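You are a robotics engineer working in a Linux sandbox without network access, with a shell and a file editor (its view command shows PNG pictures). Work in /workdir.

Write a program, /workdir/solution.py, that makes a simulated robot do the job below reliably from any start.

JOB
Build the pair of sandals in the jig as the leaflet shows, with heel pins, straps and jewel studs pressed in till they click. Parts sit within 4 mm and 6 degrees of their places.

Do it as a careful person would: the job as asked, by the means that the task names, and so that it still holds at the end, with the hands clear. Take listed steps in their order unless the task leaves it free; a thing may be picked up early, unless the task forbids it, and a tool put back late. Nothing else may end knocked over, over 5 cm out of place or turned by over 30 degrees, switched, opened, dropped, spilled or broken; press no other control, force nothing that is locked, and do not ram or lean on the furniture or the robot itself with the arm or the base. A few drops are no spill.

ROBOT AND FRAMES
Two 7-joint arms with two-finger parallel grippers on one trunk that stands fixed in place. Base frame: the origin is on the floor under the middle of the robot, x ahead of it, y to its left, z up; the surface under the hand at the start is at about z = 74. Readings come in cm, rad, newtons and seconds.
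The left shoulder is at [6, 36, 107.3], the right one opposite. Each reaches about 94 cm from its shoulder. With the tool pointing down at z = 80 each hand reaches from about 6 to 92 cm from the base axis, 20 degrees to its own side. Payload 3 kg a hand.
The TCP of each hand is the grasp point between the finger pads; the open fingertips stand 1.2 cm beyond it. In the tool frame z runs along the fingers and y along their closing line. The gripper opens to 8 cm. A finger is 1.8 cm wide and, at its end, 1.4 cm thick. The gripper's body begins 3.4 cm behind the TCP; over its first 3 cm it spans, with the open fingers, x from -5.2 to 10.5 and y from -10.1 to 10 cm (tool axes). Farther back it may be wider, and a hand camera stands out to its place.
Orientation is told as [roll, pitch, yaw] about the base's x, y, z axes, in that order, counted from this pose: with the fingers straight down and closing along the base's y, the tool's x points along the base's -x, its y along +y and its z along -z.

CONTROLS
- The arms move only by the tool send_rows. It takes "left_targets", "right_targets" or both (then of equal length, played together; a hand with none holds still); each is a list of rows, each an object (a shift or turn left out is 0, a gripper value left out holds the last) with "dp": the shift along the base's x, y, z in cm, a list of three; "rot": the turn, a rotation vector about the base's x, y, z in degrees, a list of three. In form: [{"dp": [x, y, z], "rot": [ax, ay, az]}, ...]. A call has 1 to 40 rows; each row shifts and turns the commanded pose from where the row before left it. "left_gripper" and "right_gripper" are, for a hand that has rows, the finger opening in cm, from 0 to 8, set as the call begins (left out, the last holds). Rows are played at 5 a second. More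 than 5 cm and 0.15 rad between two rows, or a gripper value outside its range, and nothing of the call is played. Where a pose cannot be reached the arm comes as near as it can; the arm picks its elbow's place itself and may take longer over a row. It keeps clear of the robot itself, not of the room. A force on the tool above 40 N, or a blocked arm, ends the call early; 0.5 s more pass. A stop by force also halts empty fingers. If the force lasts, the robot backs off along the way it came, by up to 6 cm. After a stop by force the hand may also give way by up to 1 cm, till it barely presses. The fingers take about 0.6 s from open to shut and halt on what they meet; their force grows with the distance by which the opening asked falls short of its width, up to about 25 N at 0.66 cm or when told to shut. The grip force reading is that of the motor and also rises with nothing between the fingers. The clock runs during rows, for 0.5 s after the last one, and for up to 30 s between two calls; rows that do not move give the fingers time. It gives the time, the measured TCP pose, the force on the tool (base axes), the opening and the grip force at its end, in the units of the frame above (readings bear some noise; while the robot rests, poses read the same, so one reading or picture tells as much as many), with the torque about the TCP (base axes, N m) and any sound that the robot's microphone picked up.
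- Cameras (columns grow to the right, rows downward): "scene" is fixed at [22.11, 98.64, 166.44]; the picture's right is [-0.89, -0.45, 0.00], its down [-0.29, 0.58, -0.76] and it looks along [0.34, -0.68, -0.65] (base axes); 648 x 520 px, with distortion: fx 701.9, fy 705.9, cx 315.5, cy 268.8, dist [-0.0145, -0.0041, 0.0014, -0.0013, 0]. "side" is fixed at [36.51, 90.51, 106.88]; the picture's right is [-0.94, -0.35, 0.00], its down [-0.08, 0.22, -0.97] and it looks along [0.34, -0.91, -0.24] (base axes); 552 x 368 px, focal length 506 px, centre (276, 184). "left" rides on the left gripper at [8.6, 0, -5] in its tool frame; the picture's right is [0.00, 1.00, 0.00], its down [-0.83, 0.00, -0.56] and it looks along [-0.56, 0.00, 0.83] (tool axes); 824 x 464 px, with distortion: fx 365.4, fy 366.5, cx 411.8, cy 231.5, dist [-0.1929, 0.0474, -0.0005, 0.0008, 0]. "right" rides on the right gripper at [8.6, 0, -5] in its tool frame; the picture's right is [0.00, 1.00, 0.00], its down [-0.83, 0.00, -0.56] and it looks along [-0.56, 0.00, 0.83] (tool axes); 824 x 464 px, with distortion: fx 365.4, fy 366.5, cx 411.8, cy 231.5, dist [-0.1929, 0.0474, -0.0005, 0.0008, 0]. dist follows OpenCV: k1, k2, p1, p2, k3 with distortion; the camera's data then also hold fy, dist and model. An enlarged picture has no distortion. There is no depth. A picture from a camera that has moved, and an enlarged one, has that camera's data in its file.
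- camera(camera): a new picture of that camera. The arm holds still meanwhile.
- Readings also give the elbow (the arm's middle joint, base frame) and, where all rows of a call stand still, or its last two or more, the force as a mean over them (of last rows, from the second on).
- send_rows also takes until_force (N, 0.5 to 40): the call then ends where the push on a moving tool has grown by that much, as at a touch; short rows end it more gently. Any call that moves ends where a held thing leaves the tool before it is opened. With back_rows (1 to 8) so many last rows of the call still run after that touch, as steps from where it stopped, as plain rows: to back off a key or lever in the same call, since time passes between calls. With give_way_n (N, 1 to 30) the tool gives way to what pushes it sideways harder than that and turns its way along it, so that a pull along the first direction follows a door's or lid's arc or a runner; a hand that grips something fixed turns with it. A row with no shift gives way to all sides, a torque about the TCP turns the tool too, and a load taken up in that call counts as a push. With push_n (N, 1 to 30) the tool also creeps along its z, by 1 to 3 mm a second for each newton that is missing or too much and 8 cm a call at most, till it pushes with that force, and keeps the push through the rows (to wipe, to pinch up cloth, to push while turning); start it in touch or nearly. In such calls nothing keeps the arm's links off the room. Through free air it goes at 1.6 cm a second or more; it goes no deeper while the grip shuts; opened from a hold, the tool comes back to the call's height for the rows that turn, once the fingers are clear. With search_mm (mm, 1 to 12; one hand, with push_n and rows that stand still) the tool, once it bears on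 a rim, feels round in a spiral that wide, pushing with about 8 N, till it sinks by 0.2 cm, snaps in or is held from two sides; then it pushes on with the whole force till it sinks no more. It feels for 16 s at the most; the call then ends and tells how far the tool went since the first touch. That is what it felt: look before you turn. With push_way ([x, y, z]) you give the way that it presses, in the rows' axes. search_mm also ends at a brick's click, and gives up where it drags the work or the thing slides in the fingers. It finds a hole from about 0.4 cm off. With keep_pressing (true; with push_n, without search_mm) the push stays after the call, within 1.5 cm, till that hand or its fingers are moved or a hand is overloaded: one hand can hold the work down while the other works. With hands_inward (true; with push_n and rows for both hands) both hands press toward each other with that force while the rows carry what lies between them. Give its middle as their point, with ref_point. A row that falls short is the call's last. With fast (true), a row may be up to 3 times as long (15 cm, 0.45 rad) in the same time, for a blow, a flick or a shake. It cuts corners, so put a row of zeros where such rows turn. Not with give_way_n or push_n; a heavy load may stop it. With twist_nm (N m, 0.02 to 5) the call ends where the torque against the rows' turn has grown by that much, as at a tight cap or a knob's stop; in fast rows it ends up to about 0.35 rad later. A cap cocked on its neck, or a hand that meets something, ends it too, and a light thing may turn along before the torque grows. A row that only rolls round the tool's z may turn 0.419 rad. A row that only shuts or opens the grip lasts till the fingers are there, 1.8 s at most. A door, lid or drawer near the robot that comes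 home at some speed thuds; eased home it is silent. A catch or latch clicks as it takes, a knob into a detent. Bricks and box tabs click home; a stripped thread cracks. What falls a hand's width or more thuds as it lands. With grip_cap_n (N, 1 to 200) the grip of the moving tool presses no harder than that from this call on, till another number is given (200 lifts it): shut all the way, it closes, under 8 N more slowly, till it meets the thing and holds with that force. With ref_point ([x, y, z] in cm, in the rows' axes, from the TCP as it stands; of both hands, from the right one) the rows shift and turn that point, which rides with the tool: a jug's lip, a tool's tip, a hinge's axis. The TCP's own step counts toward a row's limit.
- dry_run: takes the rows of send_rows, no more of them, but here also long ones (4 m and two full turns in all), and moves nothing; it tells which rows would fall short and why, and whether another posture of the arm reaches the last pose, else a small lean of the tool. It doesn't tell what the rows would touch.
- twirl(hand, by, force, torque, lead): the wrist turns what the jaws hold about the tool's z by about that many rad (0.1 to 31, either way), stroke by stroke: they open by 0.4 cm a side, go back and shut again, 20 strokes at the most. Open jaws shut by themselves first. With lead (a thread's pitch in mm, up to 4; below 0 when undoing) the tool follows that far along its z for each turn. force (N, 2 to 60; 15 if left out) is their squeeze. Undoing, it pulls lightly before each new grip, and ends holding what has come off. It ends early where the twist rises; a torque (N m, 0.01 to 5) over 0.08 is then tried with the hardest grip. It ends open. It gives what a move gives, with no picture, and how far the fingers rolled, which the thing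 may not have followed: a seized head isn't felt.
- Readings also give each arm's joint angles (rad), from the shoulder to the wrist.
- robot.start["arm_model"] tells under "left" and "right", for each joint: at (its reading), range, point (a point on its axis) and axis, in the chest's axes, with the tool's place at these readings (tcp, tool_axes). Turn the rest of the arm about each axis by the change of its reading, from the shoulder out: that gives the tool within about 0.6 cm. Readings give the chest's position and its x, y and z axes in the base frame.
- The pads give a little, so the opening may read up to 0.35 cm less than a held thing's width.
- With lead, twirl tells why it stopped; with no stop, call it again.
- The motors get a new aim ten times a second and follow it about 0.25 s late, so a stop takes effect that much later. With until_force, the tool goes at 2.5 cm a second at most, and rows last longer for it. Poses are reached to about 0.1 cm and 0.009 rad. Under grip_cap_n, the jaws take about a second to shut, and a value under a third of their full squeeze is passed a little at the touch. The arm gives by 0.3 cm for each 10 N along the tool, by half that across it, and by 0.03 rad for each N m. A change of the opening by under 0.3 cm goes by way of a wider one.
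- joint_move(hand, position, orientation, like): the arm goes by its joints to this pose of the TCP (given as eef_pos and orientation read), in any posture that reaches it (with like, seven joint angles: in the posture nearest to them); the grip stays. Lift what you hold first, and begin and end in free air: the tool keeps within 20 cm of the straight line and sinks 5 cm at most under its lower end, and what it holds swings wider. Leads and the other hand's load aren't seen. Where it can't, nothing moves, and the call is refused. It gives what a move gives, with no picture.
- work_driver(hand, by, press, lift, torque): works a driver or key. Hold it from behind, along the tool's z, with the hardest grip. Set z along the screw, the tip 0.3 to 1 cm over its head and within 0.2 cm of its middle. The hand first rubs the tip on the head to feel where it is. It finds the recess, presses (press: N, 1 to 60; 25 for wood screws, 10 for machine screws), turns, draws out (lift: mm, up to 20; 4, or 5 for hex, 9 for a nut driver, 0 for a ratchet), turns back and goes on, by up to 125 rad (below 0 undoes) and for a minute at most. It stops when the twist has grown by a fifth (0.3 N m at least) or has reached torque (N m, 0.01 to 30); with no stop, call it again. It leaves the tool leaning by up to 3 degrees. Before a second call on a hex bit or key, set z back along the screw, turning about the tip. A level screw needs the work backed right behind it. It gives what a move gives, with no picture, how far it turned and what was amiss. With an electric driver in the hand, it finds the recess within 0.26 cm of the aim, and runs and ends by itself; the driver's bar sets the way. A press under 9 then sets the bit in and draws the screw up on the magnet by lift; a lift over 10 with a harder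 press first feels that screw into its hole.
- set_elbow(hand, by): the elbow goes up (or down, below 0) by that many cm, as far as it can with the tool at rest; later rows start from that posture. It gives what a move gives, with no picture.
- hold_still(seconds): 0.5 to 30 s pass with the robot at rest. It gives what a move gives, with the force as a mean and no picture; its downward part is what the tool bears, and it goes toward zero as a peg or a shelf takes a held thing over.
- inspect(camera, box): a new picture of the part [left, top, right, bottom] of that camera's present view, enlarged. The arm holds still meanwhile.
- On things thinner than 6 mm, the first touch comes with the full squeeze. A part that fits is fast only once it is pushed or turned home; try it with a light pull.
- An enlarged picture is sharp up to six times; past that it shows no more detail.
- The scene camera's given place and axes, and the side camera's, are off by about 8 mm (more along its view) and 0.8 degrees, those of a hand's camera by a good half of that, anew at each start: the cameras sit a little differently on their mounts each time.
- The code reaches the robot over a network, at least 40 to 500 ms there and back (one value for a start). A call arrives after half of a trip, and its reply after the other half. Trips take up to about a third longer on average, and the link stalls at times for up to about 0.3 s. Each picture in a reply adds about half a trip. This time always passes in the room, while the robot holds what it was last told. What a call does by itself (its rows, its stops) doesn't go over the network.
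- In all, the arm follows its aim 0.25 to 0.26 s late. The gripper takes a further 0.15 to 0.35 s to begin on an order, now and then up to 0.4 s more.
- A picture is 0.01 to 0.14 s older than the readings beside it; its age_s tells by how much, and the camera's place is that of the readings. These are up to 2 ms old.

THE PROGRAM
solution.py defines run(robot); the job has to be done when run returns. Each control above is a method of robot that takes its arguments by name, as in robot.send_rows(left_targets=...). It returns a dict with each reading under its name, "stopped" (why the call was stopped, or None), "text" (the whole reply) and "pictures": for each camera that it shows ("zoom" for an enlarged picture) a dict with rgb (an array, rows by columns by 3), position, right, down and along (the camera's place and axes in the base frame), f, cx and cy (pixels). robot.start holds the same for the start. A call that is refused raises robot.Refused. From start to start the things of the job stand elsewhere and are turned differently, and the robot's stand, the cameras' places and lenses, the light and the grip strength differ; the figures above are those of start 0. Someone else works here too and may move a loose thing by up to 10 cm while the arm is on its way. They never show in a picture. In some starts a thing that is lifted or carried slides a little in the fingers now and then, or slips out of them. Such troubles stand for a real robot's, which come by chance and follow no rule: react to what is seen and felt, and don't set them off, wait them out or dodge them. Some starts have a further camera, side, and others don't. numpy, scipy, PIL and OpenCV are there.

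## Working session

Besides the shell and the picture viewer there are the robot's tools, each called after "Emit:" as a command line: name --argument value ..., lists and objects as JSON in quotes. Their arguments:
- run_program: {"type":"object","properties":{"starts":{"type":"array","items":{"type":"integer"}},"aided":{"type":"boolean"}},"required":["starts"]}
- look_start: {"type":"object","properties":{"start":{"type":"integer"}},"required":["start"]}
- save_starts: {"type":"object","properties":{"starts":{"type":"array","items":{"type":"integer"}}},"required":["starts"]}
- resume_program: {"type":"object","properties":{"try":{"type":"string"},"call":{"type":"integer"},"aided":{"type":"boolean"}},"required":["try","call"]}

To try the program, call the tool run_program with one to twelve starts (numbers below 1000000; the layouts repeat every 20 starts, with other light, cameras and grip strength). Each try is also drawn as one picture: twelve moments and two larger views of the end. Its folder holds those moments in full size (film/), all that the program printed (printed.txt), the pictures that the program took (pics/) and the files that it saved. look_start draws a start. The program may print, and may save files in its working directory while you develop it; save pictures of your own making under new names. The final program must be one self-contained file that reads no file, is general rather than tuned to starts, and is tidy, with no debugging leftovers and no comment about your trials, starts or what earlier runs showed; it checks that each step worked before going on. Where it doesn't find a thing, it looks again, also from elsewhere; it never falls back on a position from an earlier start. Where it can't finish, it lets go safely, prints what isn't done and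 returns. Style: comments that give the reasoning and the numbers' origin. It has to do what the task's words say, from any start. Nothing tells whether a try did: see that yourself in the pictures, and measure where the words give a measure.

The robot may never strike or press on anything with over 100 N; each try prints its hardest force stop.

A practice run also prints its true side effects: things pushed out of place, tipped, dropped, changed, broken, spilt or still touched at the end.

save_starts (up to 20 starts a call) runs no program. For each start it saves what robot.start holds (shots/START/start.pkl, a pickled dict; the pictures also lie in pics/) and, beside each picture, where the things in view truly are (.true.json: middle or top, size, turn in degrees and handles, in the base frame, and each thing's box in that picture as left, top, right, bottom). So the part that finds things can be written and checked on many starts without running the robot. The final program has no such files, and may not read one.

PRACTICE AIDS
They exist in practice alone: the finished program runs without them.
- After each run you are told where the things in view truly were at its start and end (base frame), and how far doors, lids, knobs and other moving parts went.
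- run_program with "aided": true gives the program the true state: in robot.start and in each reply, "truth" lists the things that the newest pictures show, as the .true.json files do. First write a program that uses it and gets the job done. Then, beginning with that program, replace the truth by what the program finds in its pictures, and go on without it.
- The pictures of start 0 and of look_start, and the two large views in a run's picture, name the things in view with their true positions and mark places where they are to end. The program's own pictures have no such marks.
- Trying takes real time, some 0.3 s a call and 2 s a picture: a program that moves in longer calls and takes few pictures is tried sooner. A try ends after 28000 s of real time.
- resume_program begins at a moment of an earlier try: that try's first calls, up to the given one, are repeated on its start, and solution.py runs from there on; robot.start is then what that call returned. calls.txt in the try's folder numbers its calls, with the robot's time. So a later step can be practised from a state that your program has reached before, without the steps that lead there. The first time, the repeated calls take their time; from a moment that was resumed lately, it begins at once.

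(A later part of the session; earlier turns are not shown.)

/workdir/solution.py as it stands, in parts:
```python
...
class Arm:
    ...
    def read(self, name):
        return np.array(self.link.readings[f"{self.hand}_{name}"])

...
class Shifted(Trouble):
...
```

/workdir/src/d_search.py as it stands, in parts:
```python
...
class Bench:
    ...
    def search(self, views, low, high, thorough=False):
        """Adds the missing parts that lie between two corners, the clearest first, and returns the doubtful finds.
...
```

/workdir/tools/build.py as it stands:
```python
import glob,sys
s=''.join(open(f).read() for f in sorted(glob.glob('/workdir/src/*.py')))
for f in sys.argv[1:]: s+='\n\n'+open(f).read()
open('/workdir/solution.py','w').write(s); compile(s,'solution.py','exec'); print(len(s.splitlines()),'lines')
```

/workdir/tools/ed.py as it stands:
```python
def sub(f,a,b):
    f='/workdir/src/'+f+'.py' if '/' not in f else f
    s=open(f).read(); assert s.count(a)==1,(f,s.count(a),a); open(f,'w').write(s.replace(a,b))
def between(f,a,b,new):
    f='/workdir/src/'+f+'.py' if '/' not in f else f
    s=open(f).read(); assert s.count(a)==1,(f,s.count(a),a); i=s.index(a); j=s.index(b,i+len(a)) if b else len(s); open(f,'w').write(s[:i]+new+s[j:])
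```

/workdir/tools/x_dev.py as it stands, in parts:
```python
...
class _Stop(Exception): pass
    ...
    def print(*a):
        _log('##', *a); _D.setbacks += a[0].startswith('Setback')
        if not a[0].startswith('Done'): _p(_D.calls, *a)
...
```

```bash
cd /workdir; grep -n "Shifted" src/*.py; grep -n -A48 "def measure_both" src/h_work.py; grep -n -A75 "def insert" src/h_work.py; grep -n -A22 "def inspect_seat" src/h_work.py; grep -n -B2 -A50 "^class Seat" src/f_plan.py
```

```text
src/h_work.py:15:class Shifted(Trouble):
src/h_work.py:267:                raise Shifted(seat.support)
src/h_work.py:287:            except Shifted:
src/i_job.py:97:        if isinstance(trouble, Shifted):
src/i_job.py:155:            raise Shifted(seat.support)
253:    def measure_both(self, seat, arm):
254-        """Measures a part and its support in the same two pictures, so that the cameras' errors cancel."""
255-        part, support = arm.load.part, seat.support.part if seat.support else None
256-        part.at = arm.tool() @ arm.load.at
257-        focus = np.r_[apply(part.at, part.shape.hull), self.surroundings(seat)]
258-        views = [a.look(focus, 0.7) for a in self.arms]
259-        if self.measure_load(arm, views) < 0.4:
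260-            raise Trouble(f"the {part.name} isn't in the hand as it should be")
261-        blockers = self.bench.blockers(self.resting(support), seat.nominal[:3, 3]) + [a.triangles() for a in self.arms]
262-        blockers.append(part.triangles())
263-        if support:
264-            at, score, _ = fit(support.shape, support.at, views, NARROWING[2:], slack(0.12, (0.3, 0.3, 1.5)), blockers,
265-                               seat.nominal[:3, 3])
266-            if score < 0.35:
267-                raise Shifted(seat.support)
268-            support.at = at
269-        else:
270-            seat.jig = fit(JIG_SHAPE, pose(), views, NARROWING[3:], slack(0.06, 0.05), blockers[1:], seat.nominal[:3, 3])[0]
271-        return views
272-
273-    def insert(self, seat, hold):
274-        """Lines the held part up over its seat and lowers it in.
275-
276-        Once it is in its holes it is never drawn back: it would lift what it sticks in.
277-        """
278-        arm, part, step = hold.arm, hold.arm.load.part, seat.step
279-        self.least_height(seat, hold)
280-        self.go(arm, self.aim(seat, hold, step.entry + HOVER))
281-        part.at, self.link.clicks = arm.tool() @ arm.load.at, 0
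282-        self.watch(arm, seat, part)
283-        stuck = None
284-        for _ in range(5):
285-            try:
286-                self.measure_both(seat, arm)
287-            except Shifted:
288-                if stuck is not None:       # the support has come up with it
289-                    arm.feel(stuck, TOUCH)
290-                    self.let_go(arm, hold.opening)
291-                raise
292-            lift = self.least_height(seat, hold)
293-            above, ready = (self.aim(seat, hold, step.entry + height) for height in (HOVER, 0.3))
294-            if arm.misses(above) > 0.5:
295-                arm.move([above], 1)
296-                continue
297-            arm.move([ready], 0.5, until_force=TOUCH)
298-            arm.settle(ready)
299-            arm.follow([self.aim(seat, hold, lift - 0.04)], 0.12, until_force=TOUCH)
300-            if (arm.tool() @ arm.load.at - seat.pose())[2, 3] < max(lift + 0.2, step.entry - step.guide):
301-                return self.let_go(arm, hold.opening)
273:    def insert(self, seat, hold):
274-        """Lines the held part up over its seat and lowers it in.
275-
276-        Once it is in its holes it is never drawn back: it would lift what it sticks in.
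277-        """
278-        arm, part, step = hold.arm, hold.arm.load.part, seat.step
279-        self.least_height(seat, hold)
280-        self.go(arm, self.aim(seat, hold, step.entry + HOVER))
281-        part.at, self.link.clicks = arm.tool() @ arm.load.at, 0
282-        self.watch(arm, seat, part)
283-        stuck = None
284-        for _ in range(5):
285-            try:
286-                self.measure_both(seat, arm)
287-            except Shifted:
288-                if stuck is not None:       # the support has come up with it
289-                    arm.feel(stuck, TOUCH)
290-                    self.let_go(arm, hold.opening)
291-                raise
292-            lift = self.least_height(seat, hold)
293-            above, ready = (self.aim(seat, hold, step.entry + height) for height in (HOVER, 0.3))
294-            if arm.misses(above) > 0.5:
295-                arm.move([above], 1)
296-                continue
297-            arm.move([ready], 0.5, until_force=TOUCH)
298-            arm.settle(ready)
299-            arm.follow([self.aim(seat, hold, lift - 0.04)], 0.12, until_force=TOUCH)
300-            if (arm.tool() @ arm.load.at - seat.pose())[2, 3] < max(lift + 0.2, step.entry - step.guide):
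301-                return self.let_go(arm, hold.opening)
302-            stuck = arm.tool()
303-            arm.move([above], 0.6)
304-        raise Trouble(f"the {part.name} won't go in")
305-
306-    def put_back(self, sandal):
307-        """Takes a pinned sandal by the sole's heel end, lifts it over the jig's rails and stops, and sets it in its nest."""
308-        sole, footbed = sandal[2], sandal[4]
309-        change, grips = footbed.part.at @ inverse(footbed.nominal), square_grips(sole.name)
310-        for seat in sandal:
311-            seat.part.at = change @ seat.nominal
312-        ground, across = self.ground(*(seat.part for seat in sandal[:6])), np.nonzero(grips.widths > 5.5)[0]
313-        plans = grips.plans(*(grips.holds(at, ground, self.arms, among=across, upright=3) for at in (sole.part.at, sole.nominal)))
314-        _, pick, put, _ = min(plans, key=lambda plan: plan.cost)
315-        arm, above = pick.arm, shifted(put.tool, 1.2 * Z)
316-        footbed.part.doubt()
317-        self.go(arm, shifted(pick.tool @ pose(-RUN_IN * Z), 3 * Z), pick.opening)
318-        self.close_on(sole.part, pick, pick.tool)
319-        arm.load = None         # whatever happens, it is let go here
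320-        try:
321-            arm.follow([shifted(pick.tool, 1.2 * Z), above], 0.3, until_force=15)
322-            arm.settle(above)
323-            arm.feel(shifted(put.tool, -0.1 * Z), TOUCH)
324-            for seat in sandal:
325-                seat.part.at = seat.nominal
326-        finally:
327-            arm.follow([], opening=pick.opening, rest=3)
328-        self.rise(arm, RUN_IN)
329-
330-    def inspect_seat(self, seat, part):
331-        """Reads a part in its seat anew, as both cameras see it."""
332-        views = [arm.look(apply(part.at, part.shape.hull), 1.5) for arm in self.arms]
333-        blockers = self.bench.blockers(self.resting(part), part.centre()) + [arm.triangles() for arm in self.arms]
334-        place = twin(part.shape, seat.pose(), part.at)
335-        at, score, _ = max((fit(part.shape, start, views, NARROWING[1:], slack(0.3, 3), blockers)
336-                            for start in (place, blend(place, part.at, 0.5), part.at)), key=lambda found: found[1])
337-        if score < 0.45 or painted(part.shape, at, views, blockers) < 0.35:
338-            raise Trouble(f"the {part.name} isn't in its place")
339-        part.at, part.views = twin(part.shape, at, place), views
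340-
341-    def press(self, arm, seat, part, forces):
342-        """Presses on a part's middle with the fingertips, harder by steps till it clicks.
343-
344-        The heel stack's pegs are a finger's width apart, so shut fingers could wedge between them and lift the stack;
345-        there the fingers open till they straddle both pegs with 0.3 cm to spare.
346-        A footbed has 0.2 cm of play at the toe, so a strap's tabs may pass its slots and stand on the sole beside the next
347-        ones. Rubbed to both sides, the strap takes the footbed along till they drop in.
348-        """
330:    def inspect_seat(self, seat, part):
331-        """Reads a part in its seat anew, as both cameras see it."""
332-        views = [arm.look(apply(part.at, part.shape.hull), 1.5) for arm in self.arms]
333-        blockers = self.bench.blockers(self.resting(part), part.centre()) + [arm.triangles() for arm in self.arms]
334-        place = twin(part.shape, seat.pose(), part.at)
335-        at, score, _ = max((fit(part.shape, start, views, NARROWING[1:], slack(0.3, 3), blockers)
336-                            for start in (place, blend(place, part.at, 0.5), part.at)), key=lambda found: found[1])
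337-        if score < 0.45 or painted(part.shape, at, views, blockers) < 0.35:
338-            raise Trouble(f"the {part.name} isn't in its place")
339-        part.at, part.views = twin(part.shape, at, place), views
340-
341-    def press(self, arm, seat, part, forces):
342-        """Presses on a part's middle with the fingertips, harder by steps till it clicks.
343-
344-        The heel stack's pegs are a finger's width apart, so shut fingers could wedge between them and lift the stack;
345-        there the fingers open till they straddle both pegs with 0.3 cm to spare.
346-        A footbed has 0.2 cm of play at the toe, so a strap's tabs may pass its slots and stand on the sole beside the next
347-        ones. Rubbed to both sides, the strap takes the footbed along till they drop in.
348-        """
349-        crown = part.shape.skin[np.hypot(*part.shape.skin[:, :2].T) < 0.6, 2].max()
350-        top, ground = apply(part.at, crown * Z), self.ground(part)
351-        home = np.r_[top[:2], seat.nominal[2, 3] + crown + FINGERTIP]
352-        tools = np.array([pose(home, turn(Z, heading) @ TOOL_DOWN) for heading in range(-165, 181, 15)])
310-
311-
312:class Seat:
313-    """The place of one part in one sandal, and the part that has been put there."""
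314-
315-    def __init__(self, step, side, seats):
316-        self.name, self.side, self.step, self.part = step.name.format(side), side, step, None
317-        self.earlier, self.usual, self.resets = list(seats), None, 0
318-        self.jig = pose()       # how the nest looks shifted from close by
319-        self.support = next((s for s in seats if s.side == side and s.name == str(step.support).format(side)), None)
320-        self.nominal = (self.support.nominal if self.support else pose((0, NEST * SIDE[side], JIG_TOP))) @ pose(step.offset)
321-
322-    def __str__(self):
323-        return f"{self.name} of the {self.side} sandal"
324-
325-    def pose(self):
326-        """Level and at its own height, but shifted and turned with its support as that really lies."""
327-        if not self.support:
328-            return self.jig @ self.nominal
329-        x, y, _ = apply(self.support.part.at, self.step.offset)
330-        heading = twin(self.support.part.shape, self.support.part.at, self.nominal)[:, 0]
331-        if self.name.endswith("sole"):         # the toe goes between the jig's stops, 13 cm ahead
332-            heading = (13, self.nominal[1, 3] - y)
333-        return pose((x, y, self.nominal[2, 3]), turn(Z, np.degrees(np.arctan2(heading[1], heading[0]))))
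334-
335-    def usual_holds(self, bare, arms):
336-        """The best few holds with which it will be filled, once the parts before it are in place."""
337-        if self.usual is None:
338-            grips, ground = square_grips(self.name), bare.bearing([Part(seat.name, seat.nominal) for seat in self.earlier])
339-            holds = grips.holds(self.nominal, ground, arms, self.step.lifts, upright=3)
340-            self.usual = {(arm, hold.number): hold for arm in arms for hold in grips.cheapest(holds, arm, 40)}
341-        return self.usual
342-
343-    def is_next(self):
344-        return not self.part and all(seat.part for seat in self.earlier if seat.side == self.side)
345-
346-    def error(self, part):
347-        """How far a part's corners lie beside this seat at the most, and how far above it."""
348-        moved = apply(part.at, part.shape.hull) - apply(twin(part.shape, self.pose(), part.at), part.shape.hull)
349-        return np.linalg.norm(moved[:, :2], axis=1).max(), moved[:, 2].max()
350-
351-    def takes(self, part):
352-        """Whether a part stands in this seat's holes, if not all the way down. A pin can't stand anywhere else."""
353-        beside, above = self.error(part)
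354-        play = 1.2 if self.name == "pin" else 0.35 + 0.12 * above
355-        return part.name == self.name and beside < play and above < self.step.entry + 0.1
356-
357-
358-# ---------------------------------------------------------------- laying a part aside
359-
360-# Bare table before the racks, for the left hand; those on the other side and before the jig come last.
361-STRIP = [(x, y) for ys in ((17, 24, 31, 38, 45, 10), (-17, -10, -24, 3, -4, -31)) for x in (-9, -13) for y in ys]
362-BARE_TABLE = Ground([])
```

```bash
cd /workdir; python - <<'E'
import glob,re,collections,numpy as np
d=collections.defaultdict(list)
for f in glob.glob('runs/03[2-6]_*/log.txt'):
    cur=None
    for l in open(f):
        m=re.search(r'PLAN (.*?) \[',l)
        if m: cur=m.group(1).replace('left ','').replace('right ','')
        m=re.search(r'fit measure_both ([\d.]+)',l)
        if m: d[cur].append((float(m.group(1)),f[5:17]))
for k,v in d.items():
    a=np.array([x[0] for x in v]); print(k,len(a),np.percentile(a,[0,2,5,10,50]).round(2), sorted(v)[:4])
E
grep -n "failures" src/*.py
```

```text
heel tip 110 [0.55 0.65 0.67 0.69 0.8 ] [(0.55, '035_start254'), (0.58, '032_start141'), (0.64, '032_start141'), (0.67, '032_start150')]
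heel 55 [0.58 0.6  0.69 0.74 0.82] [(0.58, '032_start141'), (0.59, '033_start213'), (0.68, '032_start144'), (0.69, '034_start216')]
sole 54 [0.65 0.68 0.71 0.75 0.84] [(0.65, '032_start149'), (0.68, '034_start215'), (0.69, '033_start213'), (0.72, '032_start149')]
shank 57 [0.65 0.66 0.73 0.82 0.9 ] [(0.65, '032_start149'), (0.65, '035_start241'), (0.72, '034_start229'), (0.73, '033_start203')]
footbed 48 [0.46 0.5  0.68 0.77 0.85] [(0.46, '036_start277'), (0.5, '036_start277'), (0.67, '033_start203'), (0.69, '033_start213')]
pin 48 [0.73 0.74 0.76 0.85 0.96] [(0.73, '035_start254'), (0.74, '033_start213'), (0.76, '032_start149'), (0.77, '034_start216')]
tall strap 46 [0.69 0.75 0.81 0.82 0.94] [(0.69, '033_start213'), (0.76, '032_start149'), (0.81, '032_start150'), (0.81, '035_start241')]
low strap 59 [0.21 0.29 0.71 0.77 0.86] [(0.21, '034_start216'), (0.25, '032_start150'), (0.52, '032_start141'), (0.73, '032_start149')]
stud 47 [0.65 0.7  0.76 0.78 0.85] [(0.65, '032_start149'), (0.7, '032_start149'), (0.75, '033_start203'), (0.77, '034_start216')]
src/d_search.py:298:        self.failures = []      # the grips that went wrong on it
src/i_job.py:166:        if len(part.failures) > 2 and not part.laid and self.shove_free(part):
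src/i_job.py:183:                part.failures.clear()
src/i_job.py:207:            repeats = sum(np.abs(hold.grip - grip).max() < 0.5 for grip in part.failures)
src/i_job.py:237:        part.failures.append(plan.pick.grip)        # struck out again if all goes well
src/i_job.py:245:        part.failures.pop()
```

```bash
cd /workdir; cp -r src src_bak12; cd tools; python - <<'E'
from ed import sub
sub('h_work','''        """Measures a part and its support in the same two pictures, so that the cameras' errors cancel."""
''','''        """Measures a part and its support in the same two pictures, so that the cameras' errors cancel.

        A support in its place matches its outline by 0.6 or more, one that rides on the jig's rail by 0.5 or less.
        From the third go on less will do, so that a poor view can't hold the job up for good.
        """
''')
sub('h_work','''            if score < 0.35:
                raise Shifted(seat.support)''','''            if score < (0.53 if len(part.failures) < 3 else 0.35):
                raise Shifted(seat.support)''')
E
cd ..; python tools/build.py; python -c "
import ast;ast.parse(open('solution.py').read())"; grep -n -E "open\(|devcfg|pickle|import " solution.py | head -20; awk 'length>130' solution.py | wc -l; cp solution.py final_candidate1.py
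```

```text
2965 lines
10:import collections
11:import copy
12:import functools
13:import itertools
15:import cv2
16:import numpy as np
17:from scipy import ndimage
18:from scipy.spatial import ConvexHull, cKDTree
19:from scipy.spatial.transform import Rotation
2759:                self.reopen([top])
2761:            self.reopen([seat for seat in self.seats[self.seats.index(trouble.seat):] if seat.side == trouble.seat.side])
2763:    def reopen(self, seats):
0
```

Emit:
run_program --starts '[300,301,302,303,304,305,306]'

```text
start 300: the program ran to its end; ended at 1233 s after 795 calls; force stops 0; side effects: none; picture: runs/037_start300/film.png
truly, at the start (base frame, cm): heel tip middle [78.9, 6.4, 75.3], turned -14.0 degrees; pegged heel middle [73.5, 19.8, 76.6], turned 22.0 degrees; left slotted sole middle [57.1, 9.2, 76.7], turned -105.0 degrees; bent shank middle [63.0, 38.9, 75.2], turned 22.0 degrees; left footbed middle [61.1, 29.6, 77.2], turned 0.0 degrees; heel tip middle [79.3, -1.1, 75.3], turned 2.0 degrees; pegged heel middle [79.1, -10.7, 76.6], turned 2.0 degrees; right slotted sole middle [61.1, -14.5, 77.3], turned 0.0 degrees; bent shank middle [60.0, -37.8, 74.1], turned -174.0 degrees; right footbed middle [61.1, -25.6, 77.2], turned 0.0 degrees; padded heel pin middle [72.9, 3.8, 75.7], turned -174.0 degrees; tall silver strap middle [82.5, 32.2, 77.0], turned -75.0 degrees; low glitter strap middle [90.1, 30.7, 75.9], turned 28.0 degrees; jewel stud middle [77.6, 42.4, 74.8], turned -3.0 degrees; padded heel pin middle [89.9, -30.7, 74.9], turned 37.0 degrees; tall silver strap middle [93.8, -32.3, 76.8], turned 97.0 degrees
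truly, at the end (base frame, cm): heel tip middle [52.3, 7.0, 75.7], turned -1.0 degrees; pegged heel middle [52.2, 6.9, 77.6], turned 0.0 degrees; left slotted sole middle [61.0, 7.0, 77.1], turned 1.0 degrees; bent shank middle [55.7, 6.9, 77.6], turned 1.0 degrees; left footbed middle [61.1, 7.1, 77.6], turned 1.0 degrees; heel tip middle [52.4, -3.0, 75.7], turned -1.0 degrees; pegged heel middle [52.3, -3.0, 77.6], turned 0.0 degrees; right slotted sole middle [61.2, -3.0, 77.1], turned 0.0 degrees; bent shank middle [55.8, -3.0, 77.6], turned 0.0 degrees; right footbed middle [61.2, -3.0, 77.6], turned 0.0 degrees; padded heel pin middle [52.5, 7.0, 77.9], turned -112.0 degrees; tall silver strap middle [64.4, 7.1, 77.7], turned 2.0 degrees; low glitter strap middle [68.4, 7.2, 76.9], turned -178.0 degrees; jewel stud middle [64.4, 7.1, 80.7], turned -11.0 degrees; padded heel pin middle [52.7, -3.0, 77.8], turned -138.0 degrees; tall silver strap middle [64.6, -3.0, 77.7], turned 1.0 degrees
Done: heel tip of the left sandal
Setback: the heel tip lies beside its place
Done: heel tip of the right sandal
Done: heel of the left sandal
Done: heel of the right sandal
Done: left sole of the left sandal
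Done: right sole of the right sandal
Done: shank of the left sandal
Done: shank of the right sandal
Done: left footbed of the left sandal
Done: right footbed of the right sandal
Done: pin of the left sandal
Done: pin of the right sandal
Done: tall strap of the left sandal
Done: tall strap of the right sandal
Done: low strap of the left sandal
Done: low strap of the right sandal
Done: stud of the left sandal
Done: stud of the right sandal

start 301: the program ran to its end; ended at 1195 s after 669 calls; force stops 0; side effects: none; picture: runs/037_start301/film.png
truly, at the start (base frame, cm): heel tip middle [79.5, 1.8, 75.3], turned 4.0 degrees; pegged heel middle [80.3, 9.4, 76.6], turned -1.0 degrees; left slotted sole middle [53.6, -1.2, 77.4], turned -102.0 degrees; bent shank middle [76.0, 35.3, 74.1], turned -4.0 degrees; left footbed middle [60.0, 25.6, 76.3], turned -102.0 degrees; heel tip middle [79.1, -7.6, 75.3], turned -120.0 degrees; pegged heel middle [79.4, -15.0, 76.6], turned 0.0 degrees; right slotted sole middle [61.1, -19.5, 77.3], turned 0.0 degrees; bent shank middle [49.5, -44.6, 74.1], turned -7.0 degrees; right footbed middle [61.1, -30.6, 77.2], turned 0.0 degrees; padded heel pin middle [70.4, 12.3, 75.6], turned -72.0 degrees; tall silver strap middle [89.7, 29.7, 76.8], turned -7.0 degrees; low glitter strap middle [75.7, 19.5, 76.3], turned 25.0 degrees; jewel stud middle [74.5, 11.7, 75.2], turned -112.0 degrees; padded heel pin middle [65.7, -6.8, 75.7], turned 134.0 degrees; tall silver strap middle [77.0, -29.8, 77.4], turned 0.0 degrees
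truly, at the end (base frame, cm): heel tip middle [52.4, 2.0, 75.7], turned 0.0 degrees; pegged heel middle [52.3, 1.9, 77.6], turned 0.0 degrees; left slotted sole middle [61.1, 2.1, 77.1], turned 1.0 degrees; bent shank middle [55.7, 2.0, 77.6], turned 1.0 degrees; left footbed middle [61.1, 2.1, 77.6], turned 1.0 degrees; heel tip middle [52.3, -8.0, 75.7], turned 0.0 degrees; pegged heel middle [52.3, -8.0, 77.6], turned 0.0 degrees; right slotted sole middle [61.1, -8.0, 77.1], turned 0.0 degrees; bent shank middle [55.8, -8.0, 77.6], turned 0.0 degrees; right footbed middle [61.1, -8.0, 77.6], turned 0.0 degrees; padded heel pin middle [52.7, 2.0, 77.7], turned -104.0 degrees; tall silver strap middle [64.5, 2.1, 77.7], turned -179.0 degrees; low glitter strap middle [68.5, 2.2, 76.9], turned -179.0 degrees; jewel stud middle [64.5, 2.1, 80.7], turned 40.0 degrees; padded heel pin middle [52.6, -8.0, 77.8], turned -86.0 degrees; tall silver strap middle [64.5, -8.0, 77.7], turned 1.0 degrees
Done: heel tip of the left sandal
Done: heel tip of the right sandal
Done: heel of the left sandal
Done: heel of the right sandal
Done: left sole of the left sandal
Done: right sole of the right sandal
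Done: shank of the left sandal
Done: shank of the right sandal
Done: left footbed of the left sandal
Done: right footbed of the right sandal
Done: pin of the left sandal
Done: pin of the right sandal
Done: tall strap of the left sandal
Done: tall strap of the right sandal
Done: low strap of the left sandal
Done: low strap of the right sandal
Done: stud of the left sandal
Done: stud of the right sandal

start 302: the program ran to its end; ended at 1583 s after 865 calls; force stops 0; side effects: none; picture: runs/037_start302/film.png
truly, at the start (base frame, cm): heel tip middle [78.2, 9.0, 75.3], turned 26.0 degrees; pegged heel middle [79.6, 21.4, 76.6], turned -6.0 degrees; left slotted sole middle [61.1, 23.5, 77.3], turned 0.0 degrees; bent shank middle [80.2, 47.4, 74.7], turned 138.0 degrees; left footbed middle [61.1, 34.6, 77.2], turned 0.0 degrees; heel tip middle [78.5, -4.9, 75.3], turned 124.0 degrees; pegged heel middle [81.8, -31.4, 76.2], turned 66.0 degrees; right slotted sole middle [58.0, 2.4, 76.7], turned 102.0 degrees; bent shank middle [49.1, -31.7, 77.0], turned -133.0 degrees; right footbed middle [61.1, -20.6, 77.2], turned 0.0 degrees; padded heel pin middle [85.0, 34.0, 75.2], turned 170.0 degrees; tall silver strap middle [81.2, 47.4, 76.8], turned -144.0 degrees; low glitter strap middle [69.7, 7.1, 76.7], turned 38.0 degrees; jewel stud middle [73.1, 34.7, 75.3], turned 57.0 degrees; padded heel pin middle [64.8, -12.8, 75.7], turned -62.0 degrees; tall silver strap middle [64.3, -30.5, 77.0], turned 134.0 degrees
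truly, at the end (base frame, cm): heel tip middle [52.3, 12.0, 75.7], turned 1.0 degrees; pegged heel middle [52.2, 12.0, 77.6], turned 0.0 degrees; left slotted sole middle [61.0, 12.0, 77.1], turned 0.0 degrees; bent shank middle [55.6, 12.0, 77.6], turned 0.0 degrees; left footbed middle [61.0, 11.9, 77.6], turned 0.0 degrees; heel tip middle [52.3, 2.0, 75.7], turned 0.0 degrees; pegged heel middle [52.2, 2.1, 77.6], turned 0.0 degrees; right slotted sole middle [61.0, 2.0, 77.1], turned -1.0 degrees; bent shank middle [55.7, 2.1, 77.6], turned 0.0 degrees; right footbed middle [61.0, 2.0, 77.6], turned -1.0 degrees; padded heel pin middle [52.5, 12.1, 77.7], turned -165.0 degrees; tall silver strap middle [64.4, 11.9, 77.7], turned 180.0 degrees; low glitter strap middle [68.4, 11.9, 76.9], turned -1.0 degrees; jewel stud middle [64.4, 11.9, 80.7], turned -80.0 degrees; padded heel pin middle [52.6, 2.0, 77.9], turned -71.0 degrees; tall silver strap middle [64.4, 2.0, 77.7], turned 179.0 degrees
Done: heel tip of the left sandal
Done: heel tip of the right sandal
Done: heel of the left sandal
Done: heel of the right sandal
Done: left sole of the left sandal
Done: right sole of the right sandal
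Done: shank of the left sandal
Done: shank of the right sandal
Done: left footbed of the left sandal
Done: right footbed of the right sandal
Done: pin of the left sandal
Done: pin of the right sandal
Done: tall strap of the left sandal
Done: tall strap of the right sandal
Done: low strap of the left sandal
Done: low strap of the right sandal
Setback: the stud doesn't lie as it did
Done: stud of the left sandal
Done: stud of the right sandal
Setback: the left sandal is out of its nest
Setback: the left sandal is out of its nest
Not sure: the pin of the left sandal looks out of its place

start 303: the program ran to its end; ended at 1550 s after 790 calls; force stops 1, the hardest at 40 N; side effects: none; picture: runs/037_start303/film.png
truly, at the start (base frame, cm): heel tip middle [79.5, 16.0, 75.3], turned 0.0 degrees; pegged heel middle [78.8, 24.3, 76.6], turned 6.0 degrees; left slotted sole middle [61.1, 28.5, 77.3], turned 0.0 degrees; bent shank middle [72.5, 37.6, 75.8], turned 77.0 degrees; left footbed middle [53.9, 12.5, 76.6], turned -44.0 degrees; heel tip middle [91.2, 36.7, 74.9], turned -87.0 degrees; pegged heel middle [74.9, -31.6, 76.2], turned -51.0 degrees; right slotted sole middle [61.1, -4.5, 77.3], turned 0.0 degrees; bent shank middle [55.8, -30.0, 74.1], turned 29.0 degrees; right footbed middle [61.1, -15.6, 77.2], turned 0.0 degrees; padded heel pin middle [71.9, 6.8, 75.4], turned 101.0 degrees; tall silver strap middle [66.5, 45.0, 77.2], turned -56.0 degrees; low glitter strap middle [72.8, 53.2, 75.9], turned -103.0 degrees; jewel stud middle [52.0, 51.2, 74.8], turned 23.0 degrees; padded heel pin middle [90.8, -17.1, 74.9], turned 97.0 degrees; tall silver strap middle [72.9, 14.7, 77.2], turned -140.0 degrees
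truly, at the end (base frame, cm): heel tip middle [52.2, 7.0, 75.7], turned 0.0 degrees; pegged heel middle [52.3, 17.1, 77.6], turned 0.0 degrees; left slotted sole middle [61.1, 17.1, 77.1], turned 0.0 degrees; bent shank middle [55.8, 17.0, 77.6], turned -1.0 degrees; left footbed middle [61.1, 17.1, 77.6], turned 0.0 degrees; heel tip middle [52.4, 17.1, 75.7], turned 0.0 degrees; pegged heel middle [52.2, 7.0, 77.6], turned 1.0 degrees; right slotted sole middle [61.0, 7.1, 77.1], turned 1.0 degrees; right footbed middle [61.0, 7.1, 77.6], turned 1.0 degrees; padded heel pin middle [52.7, 17.1, 77.8], turned -129.0 degrees; tall silver strap middle [64.4, 7.1, 77.7], turned -179.0 degrees; low glitter strap middle [68.5, 17.1, 76.9], turned 180.0 degrees; jewel stud middle [64.5, 17.1, 80.7], turned -52.0 degrees; padded heel pin middle [52.5, 7.0, 77.8], turned 60.0 degrees; tall silver strap middle [64.5, 17.1, 77.7], turned 179.0 degrees; low glitter strap middle [68.4, 7.2, 76.9], turned 0.0 degrees
Done: heel tip of the left sandal
Done: heel tip of the right sandal
Done: heel of the left sandal
Done: heel of the right sandal
Done: left sole of the left sandal
Done: right sole of the right sandal
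Done: shank of the left sandal
Done: shank of the right sandal
Done: left footbed of the left sandal
Done: right footbed of the right sandal
Done: pin of the left sandal
Done: pin of the right sandal
Done: tall strap of the left sandal
Done: tall strap of the right sandal
Done: low strap of the left sandal
Setback: the low strap slipped out of the left hand
Done: low strap of the right sandal
Done: stud of the left sandal
Done: stud of the right sandal

start 304: the program ran to its end; ended at 1196 s after 768 calls; force stops 0; side effects: none; picture: runs/037_start304/film.png
truly, at the start (base frame, cm): heel tip middle [78.5, 1.5, 75.3], turned 133.0 degrees; pegged heel middle [62.8, 15.0, 76.6], turned -71.0 degrees; left slotted sole middle [58.5, 1.1, 76.6], turned 160.0 degrees; bent shank middle [73.4, 36.9, 74.3], turned 68.0 degrees; left footbed middle [61.1, 24.6, 77.2], turned 0.0 degrees; heel tip middle [76.0, -7.0, 75.3], turned 31.0 degrees; pegged heel middle [79.2, -14.8, 76.6], turned 52.0 degrees; right slotted sole middle [61.1, -19.5, 77.3], turned 0.0 degrees; bent shank middle [46.9, -20.9, 74.1], turned 85.0 degrees; right footbed middle [61.1, -30.6, 77.2], turned 0.0 degrees; padded heel pin middle [71.1, 15.7, 75.7], turned 46.0 degrees; tall silver strap middle [59.6, 33.9, 77.0], turned 156.0 degrees; low glitter strap middle [79.8, 13.1, 76.3], turned 67.0 degrees; jewel stud middle [81.0, 29.7, 75.2], turned -2.0 degrees; padded heel pin middle [83.6, -42.3, 74.9], turned 5.0 degrees; tall silver strap middle [53.8, -12.2, 77.6], turned -102.0 degrees
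truly, at the end (base frame, cm): heel tip middle [52.4, -8.0, 75.7], turned -1.0 degrees; pegged heel middle [52.3, 2.1, 77.6], turned 0.0 degrees; left slotted sole middle [61.1, 2.1, 77.1], turned 0.0 degrees; bent shank middle [55.8, 2.1, 77.6], turned 0.0 degrees; left footbed middle [61.1, 2.1, 77.6], turned 0.0 degrees; heel tip middle [52.4, 2.1, 75.7], turned 0.0 degrees; pegged heel middle [52.3, -8.0, 77.6], turned 0.0 degrees; right slotted sole middle [61.1, -8.0, 77.1], turned 0.0 degrees; bent shank middle [55.8, -8.0, 77.6], turned 0.0 degrees; right footbed middle [61.1, -8.0, 77.6], turned 0.0 degrees; padded heel pin middle [52.6, 2.1, 77.7], turned 85.0 degrees; tall silver strap middle [64.5, 2.1, 77.7], turned -180.0 degrees; low glitter strap middle [68.5, 2.1, 76.9], turned 0.0 degrees; jewel stud middle [64.5, 2.1, 80.7], turned 80.0 degrees; padded heel pin middle [52.6, -8.0, 77.7], turned -133.0 degrees; tall silver strap middle [64.5, -8.0, 77.7], turned 0.0 degrees
Done: heel tip of the left sandal
Done: heel tip of the right sandal
Done: heel of the left sandal
Done: heel of the right sandal
Done: left sole of the left sandal
Done: right sole of the right sandal
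Done: shank of the left sandal
Done: shank of the right sandal
Done: left footbed of the left sandal
Done: right footbed of the right sandal
Done: pin of the left sandal
Done: pin of the right sandal
Done: tall strap of the left sandal
Done: tall strap of the right sandal
Done: low strap of the left sandal
Done: low strap of the right sandal
Done: stud of the left sandal
Done: stud of the right sandal

start 305: the program ran to its end; ended at 1471 s after 902 calls; force stops 0; side effects: none; picture: runs/037_start305/film.png
truly, at the start (base frame, cm): heel tip middle [94.2, 36.5, 74.9], turned 52.0 degrees; pegged heel middle [80.0, 19.6, 76.6], turned 3.0 degrees; left slotted sole middle [61.1, 23.5, 77.3], turned 0.0 degrees; bent shank middle [60.2, 48.9, 74.1], turned -168.0 degrees; left footbed middle [61.1, 34.6, 77.2], turned 0.0 degrees; heel tip middle [79.6, 3.2, 75.3], turned 0.0 degrees; pegged heel middle [88.7, -28.0, 76.2], turned 43.0 degrees; right slotted sole middle [51.1, -1.2, 76.7], turned 20.0 degrees; bent shank middle [52.0, -31.0, 77.1], turned -40.0 degrees; right footbed middle [61.1, -20.6, 77.2], turned 0.0 degrees; padded heel pin middle [81.5, 46.1, 74.9], turned -147.0 degrees; tall silver strap middle [56.5, 13.9, 77.6], turned -127.0 degrees; low glitter strap middle [77.8, 10.3, 76.1], turned 9.0 degrees; jewel stud middle [64.9, 41.6, 75.2], turned 153.0 degrees; padded heel pin middle [78.9, -33.4, 74.9], turned -24.0 degrees; tall silver strap middle [72.7, -10.8, 77.2], turned 27.0 degrees
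truly, at the end (base frame, cm): heel tip middle [52.4, 12.0, 75.7], turned 0.0 degrees; pegged heel middle [52.3, 12.0, 77.6], turned 0.0 degrees; left slotted sole middle [61.1, 12.0, 77.1], turned 0.0 degrees; bent shank middle [55.8, 12.0, 77.6], turned 0.0 degrees; left footbed middle [61.2, 12.0, 77.6], turned 0.0 degrees; heel tip middle [52.4, 2.1, 75.7], turned 0.0 degrees; pegged heel middle [52.3, 2.0, 77.6], turned 0.0 degrees; right slotted sole middle [61.1, 2.1, 77.1], turned 0.0 degrees; right footbed middle [61.2, 2.0, 77.6], turned 0.0 degrees; padded heel pin middle [52.6, 12.0, 77.7], turned -93.0 degrees; tall silver strap middle [64.5, 12.0, 77.7], turned 0.0 degrees; low glitter strap middle [68.5, 12.0, 76.9], turned -180.0 degrees; jewel stud middle [64.5, 12.0, 80.7], turned 122.0 degrees; padded heel pin middle [52.7, 2.1, 77.7], turned -73.0 degrees; tall silver strap middle [64.5, 2.0, 77.7], turned -1.0 degrees; low glitter strap middle [68.5, 2.0, 76.9], turned -1.0 degrees
Setback: the fingers didn't close on the heel tip as they should
Done: heel tip of the left sandal
Setback: the heel tip won't go in
Done: heel tip of the right sandal
Done: heel of the left sandal
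Done: heel of the right sandal
Done: left sole of the left sandal
Done: right sole of the right sandal
Setback: the hand met something on its way to the shank
Done: shank of the left sandal
Done: shank of the right sandal
Done: left footbed of the left sandal
Done: right footbed of the right sandal
Done: pin of the left sandal
Done: pin of the right sandal
Done: tall strap of the left sandal
Done: tall strap of the right sandal
Done: low strap of the left sandal
Done: low strap of the right sandal
Done: stud of the left sandal
Done: stud of the right sandal

start 306: the program ran to its end; ended at 1482 s after 803 calls; force stops 0; side effects: none; picture: runs/037_start306/film.png
truly, at the start (base frame, cm): heel tip middle [91.2, 40.0, 74.9], turned -161.0 degrees; pegged heel middle [77.2, 19.5, 76.6], turned 103.0 degrees; left slotted sole middle [61.1, 23.5, 77.3], turned 0.0 degrees; bent shank middle [60.5, 46.9, 74.1], turned -8.0 degrees; left footbed middle [61.1, 34.6, 77.2], turned 0.0 degrees; heel tip middle [79.6, -3.7, 75.3], turned -58.0 degrees; pegged heel middle [82.9, -30.1, 76.2], turned -149.0 degrees; right slotted sole middle [46.2, 1.7, 76.2], turned 84.0 degrees; bent shank middle [69.2, -33.5, 74.1], turned -156.0 degrees; right footbed middle [61.1, -20.6, 77.2], turned 0.0 degrees; padded heel pin middle [65.5, 4.3, 75.7], turned 45.0 degrees; tall silver strap middle [81.6, 42.2, 77.0], turned 176.0 degrees; low glitter strap middle [59.9, 12.3, 76.7], turned 89.0 degrees; jewel stud middle [71.2, 11.7, 75.6], turned 41.0 degrees; padded heel pin middle [73.5, 7.1, 75.4], turned 79.0 degrees; tall silver strap middle [74.3, -10.8, 77.2], turned 64.0 degrees
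truly, at the end (base frame, cm): heel tip middle [52.2, 12.0, 75.7], turned 1.0 degrees; pegged heel middle [52.2, 11.9, 77.6], turned 1.0 degrees; left slotted sole middle [61.0, 12.0, 77.1], turned 1.0 degrees; bent shank middle [55.6, 11.9, 77.6], turned 1.0 degrees; left footbed middle [61.0, 12.0, 77.6], turned 1.0 degrees; heel tip middle [52.2, 2.0, 75.7], turned 1.0 degrees; pegged heel middle [52.1, 1.9, 77.6], turned 0.0 degrees; right slotted sole middle [60.9, 1.9, 77.1], turned 0.0 degrees; bent shank middle [55.6, 1.9, 77.6], turned 0.0 degrees; right footbed middle [60.9, 1.9, 77.6], turned 0.0 degrees; padded heel pin middle [52.5, 2.0, 77.8], turned -86.0 degrees; tall silver strap middle [64.4, 12.0, 77.7], turned 1.0 degrees; low glitter strap middle [68.4, 12.1, 76.9], turned 1.0 degrees; jewel stud middle [64.4, 12.0, 80.7], turned -112.0 degrees; padded heel pin middle [52.5, 12.0, 77.8], turned -111.0 degrees; tall silver strap middle [64.3, 1.9, 77.7], turned 180.0 degrees
Done: heel tip of the left sandal
Done: heel tip of the right sandal
Done: heel of the left sandal
Setback: the heel doesn't lie as it did
Done: heel of the right sandal
Done: left sole of the left sandal
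Done: right sole of the right sandal
Done: shank of the left sandal
Done: shank of the right sandal
Done: left footbed of the left sandal
Done: right footbed of the right sandal
Done: pin of the left sandal
Setback: the right hand didn't arrive (out of reach)
Done: pin of the right sandal
Done: tall strap of the left sandal
Done: tall strap of the right sandal
Done: low strap of the left sandal
Done: low strap of the right sandal
Done: stud of the left sandal
Done: stud of the right sandal
```

```bash
cd /workdir; cat tools/fin.py; cd tools; export OMP_NUM_THREADS=1 PYTHONPATH=$PYTHONPATH:/workdir/tools; cd ..; python tools/fin.py 037; ls runs/037_start302; tail -45 runs/037_start302/calls.txt | cut -c1-170; for s in 300 301 302 303 304 305 306; do echo $s $(grep -c -i -E "click|snap" runs/037_start$s/calls.txt); done
```

```text
import sys,glob,cv2,numpy as np,os
ims=[]
for r in sys.argv[1:]:
  for d in sorted(glob.glob('/workdir/runs/'+r+'*')):
    fs=sorted(glob.glob(d+'/pics/*.png'),key=os.path.getmtime)
    fs=sorted(fs,key=lambda f:int(os.path.basename(f).split('_')[0]))
    z=[f for f in fs if 'zoom' in f][-3:]
    row=[]
    for f in (z[0],z[-1]):
        im=cv2.imread(f); s=min(480/im.shape[1],300/im.shape[0]); im=cv2.resize(im,None,fx=s,fy=s,interpolation=cv2.INTER_AREA)
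        c=np.zeros((300,480,3),np.uint8); c[:im.shape[0],:im.shape[1]]=im; cv2.putText(c,os.path.basename(d)+' '+os.path.basename(f),(3,14),0,0.45,(0,255,255),1); row.append(c)
    ims.append(np.hstack(row))
if len(ims)%2: ims.append(ims[0]*0)
cv2.imwrite('/workdir/view/a.png',np.vstack([np.hstack(ims[i:i+2]) for i in range(0,len(ims),2)]))
calls.txt
film
film.png
pics
printed.txt
solution.py
821 1518.7 s send_rows
822 1520.5 s send_rows
823 1521.1 s dry_run
824 1521.4 s dry_run
825 1522.8 s send_rows
826 1523.1 s inspect
827 1523.5 s inspect
828 1530.1 s send_rows
829 1530.4 s dry_run
830 1532.1 s send_rows
831 1532.4 s inspect
832 1533.2 s dry_run
833 1537.2 s send_rows
834 1537.5 s inspect
835 1538.5 s dry_run
836 1540.6 s send_rows
837 1540.9 s inspect
838 1541.7 s dry_run
839 1545.1 s send_rows
840 1545.4 s inspect
841 1546.8 s dry_run
842 1548.0 s send_rows
843 1548.3 s inspect
844 1549.0 s dry_run
845 1553.1 s send_rows
846 1553.4 s inspect
847 1554.3 s dry_run
848 1556.3 s send_rows
849 1556.6 s inspect
850 1557.4 s dry_run
851 1562.6 s send_rows
852 1562.9 s inspect
853 1564.2 s dry_run
854 1565.4 s send_rows
855 1565.8 s inspect
856 1566.5 s dry_run
857 1570.1 s send_rows
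858 1570.5 s inspect
859 1571.4 s dry_run
860 1573.3 s send_rows
861 1573.7 s inspect
862 1574.3 s dry_run
863 1578.3 s send_rows
864 1578.7 s inspect
865 1583.1 s send_rows
300 0
301 0
302 0
303 0
304 0
305 0
306 0
```

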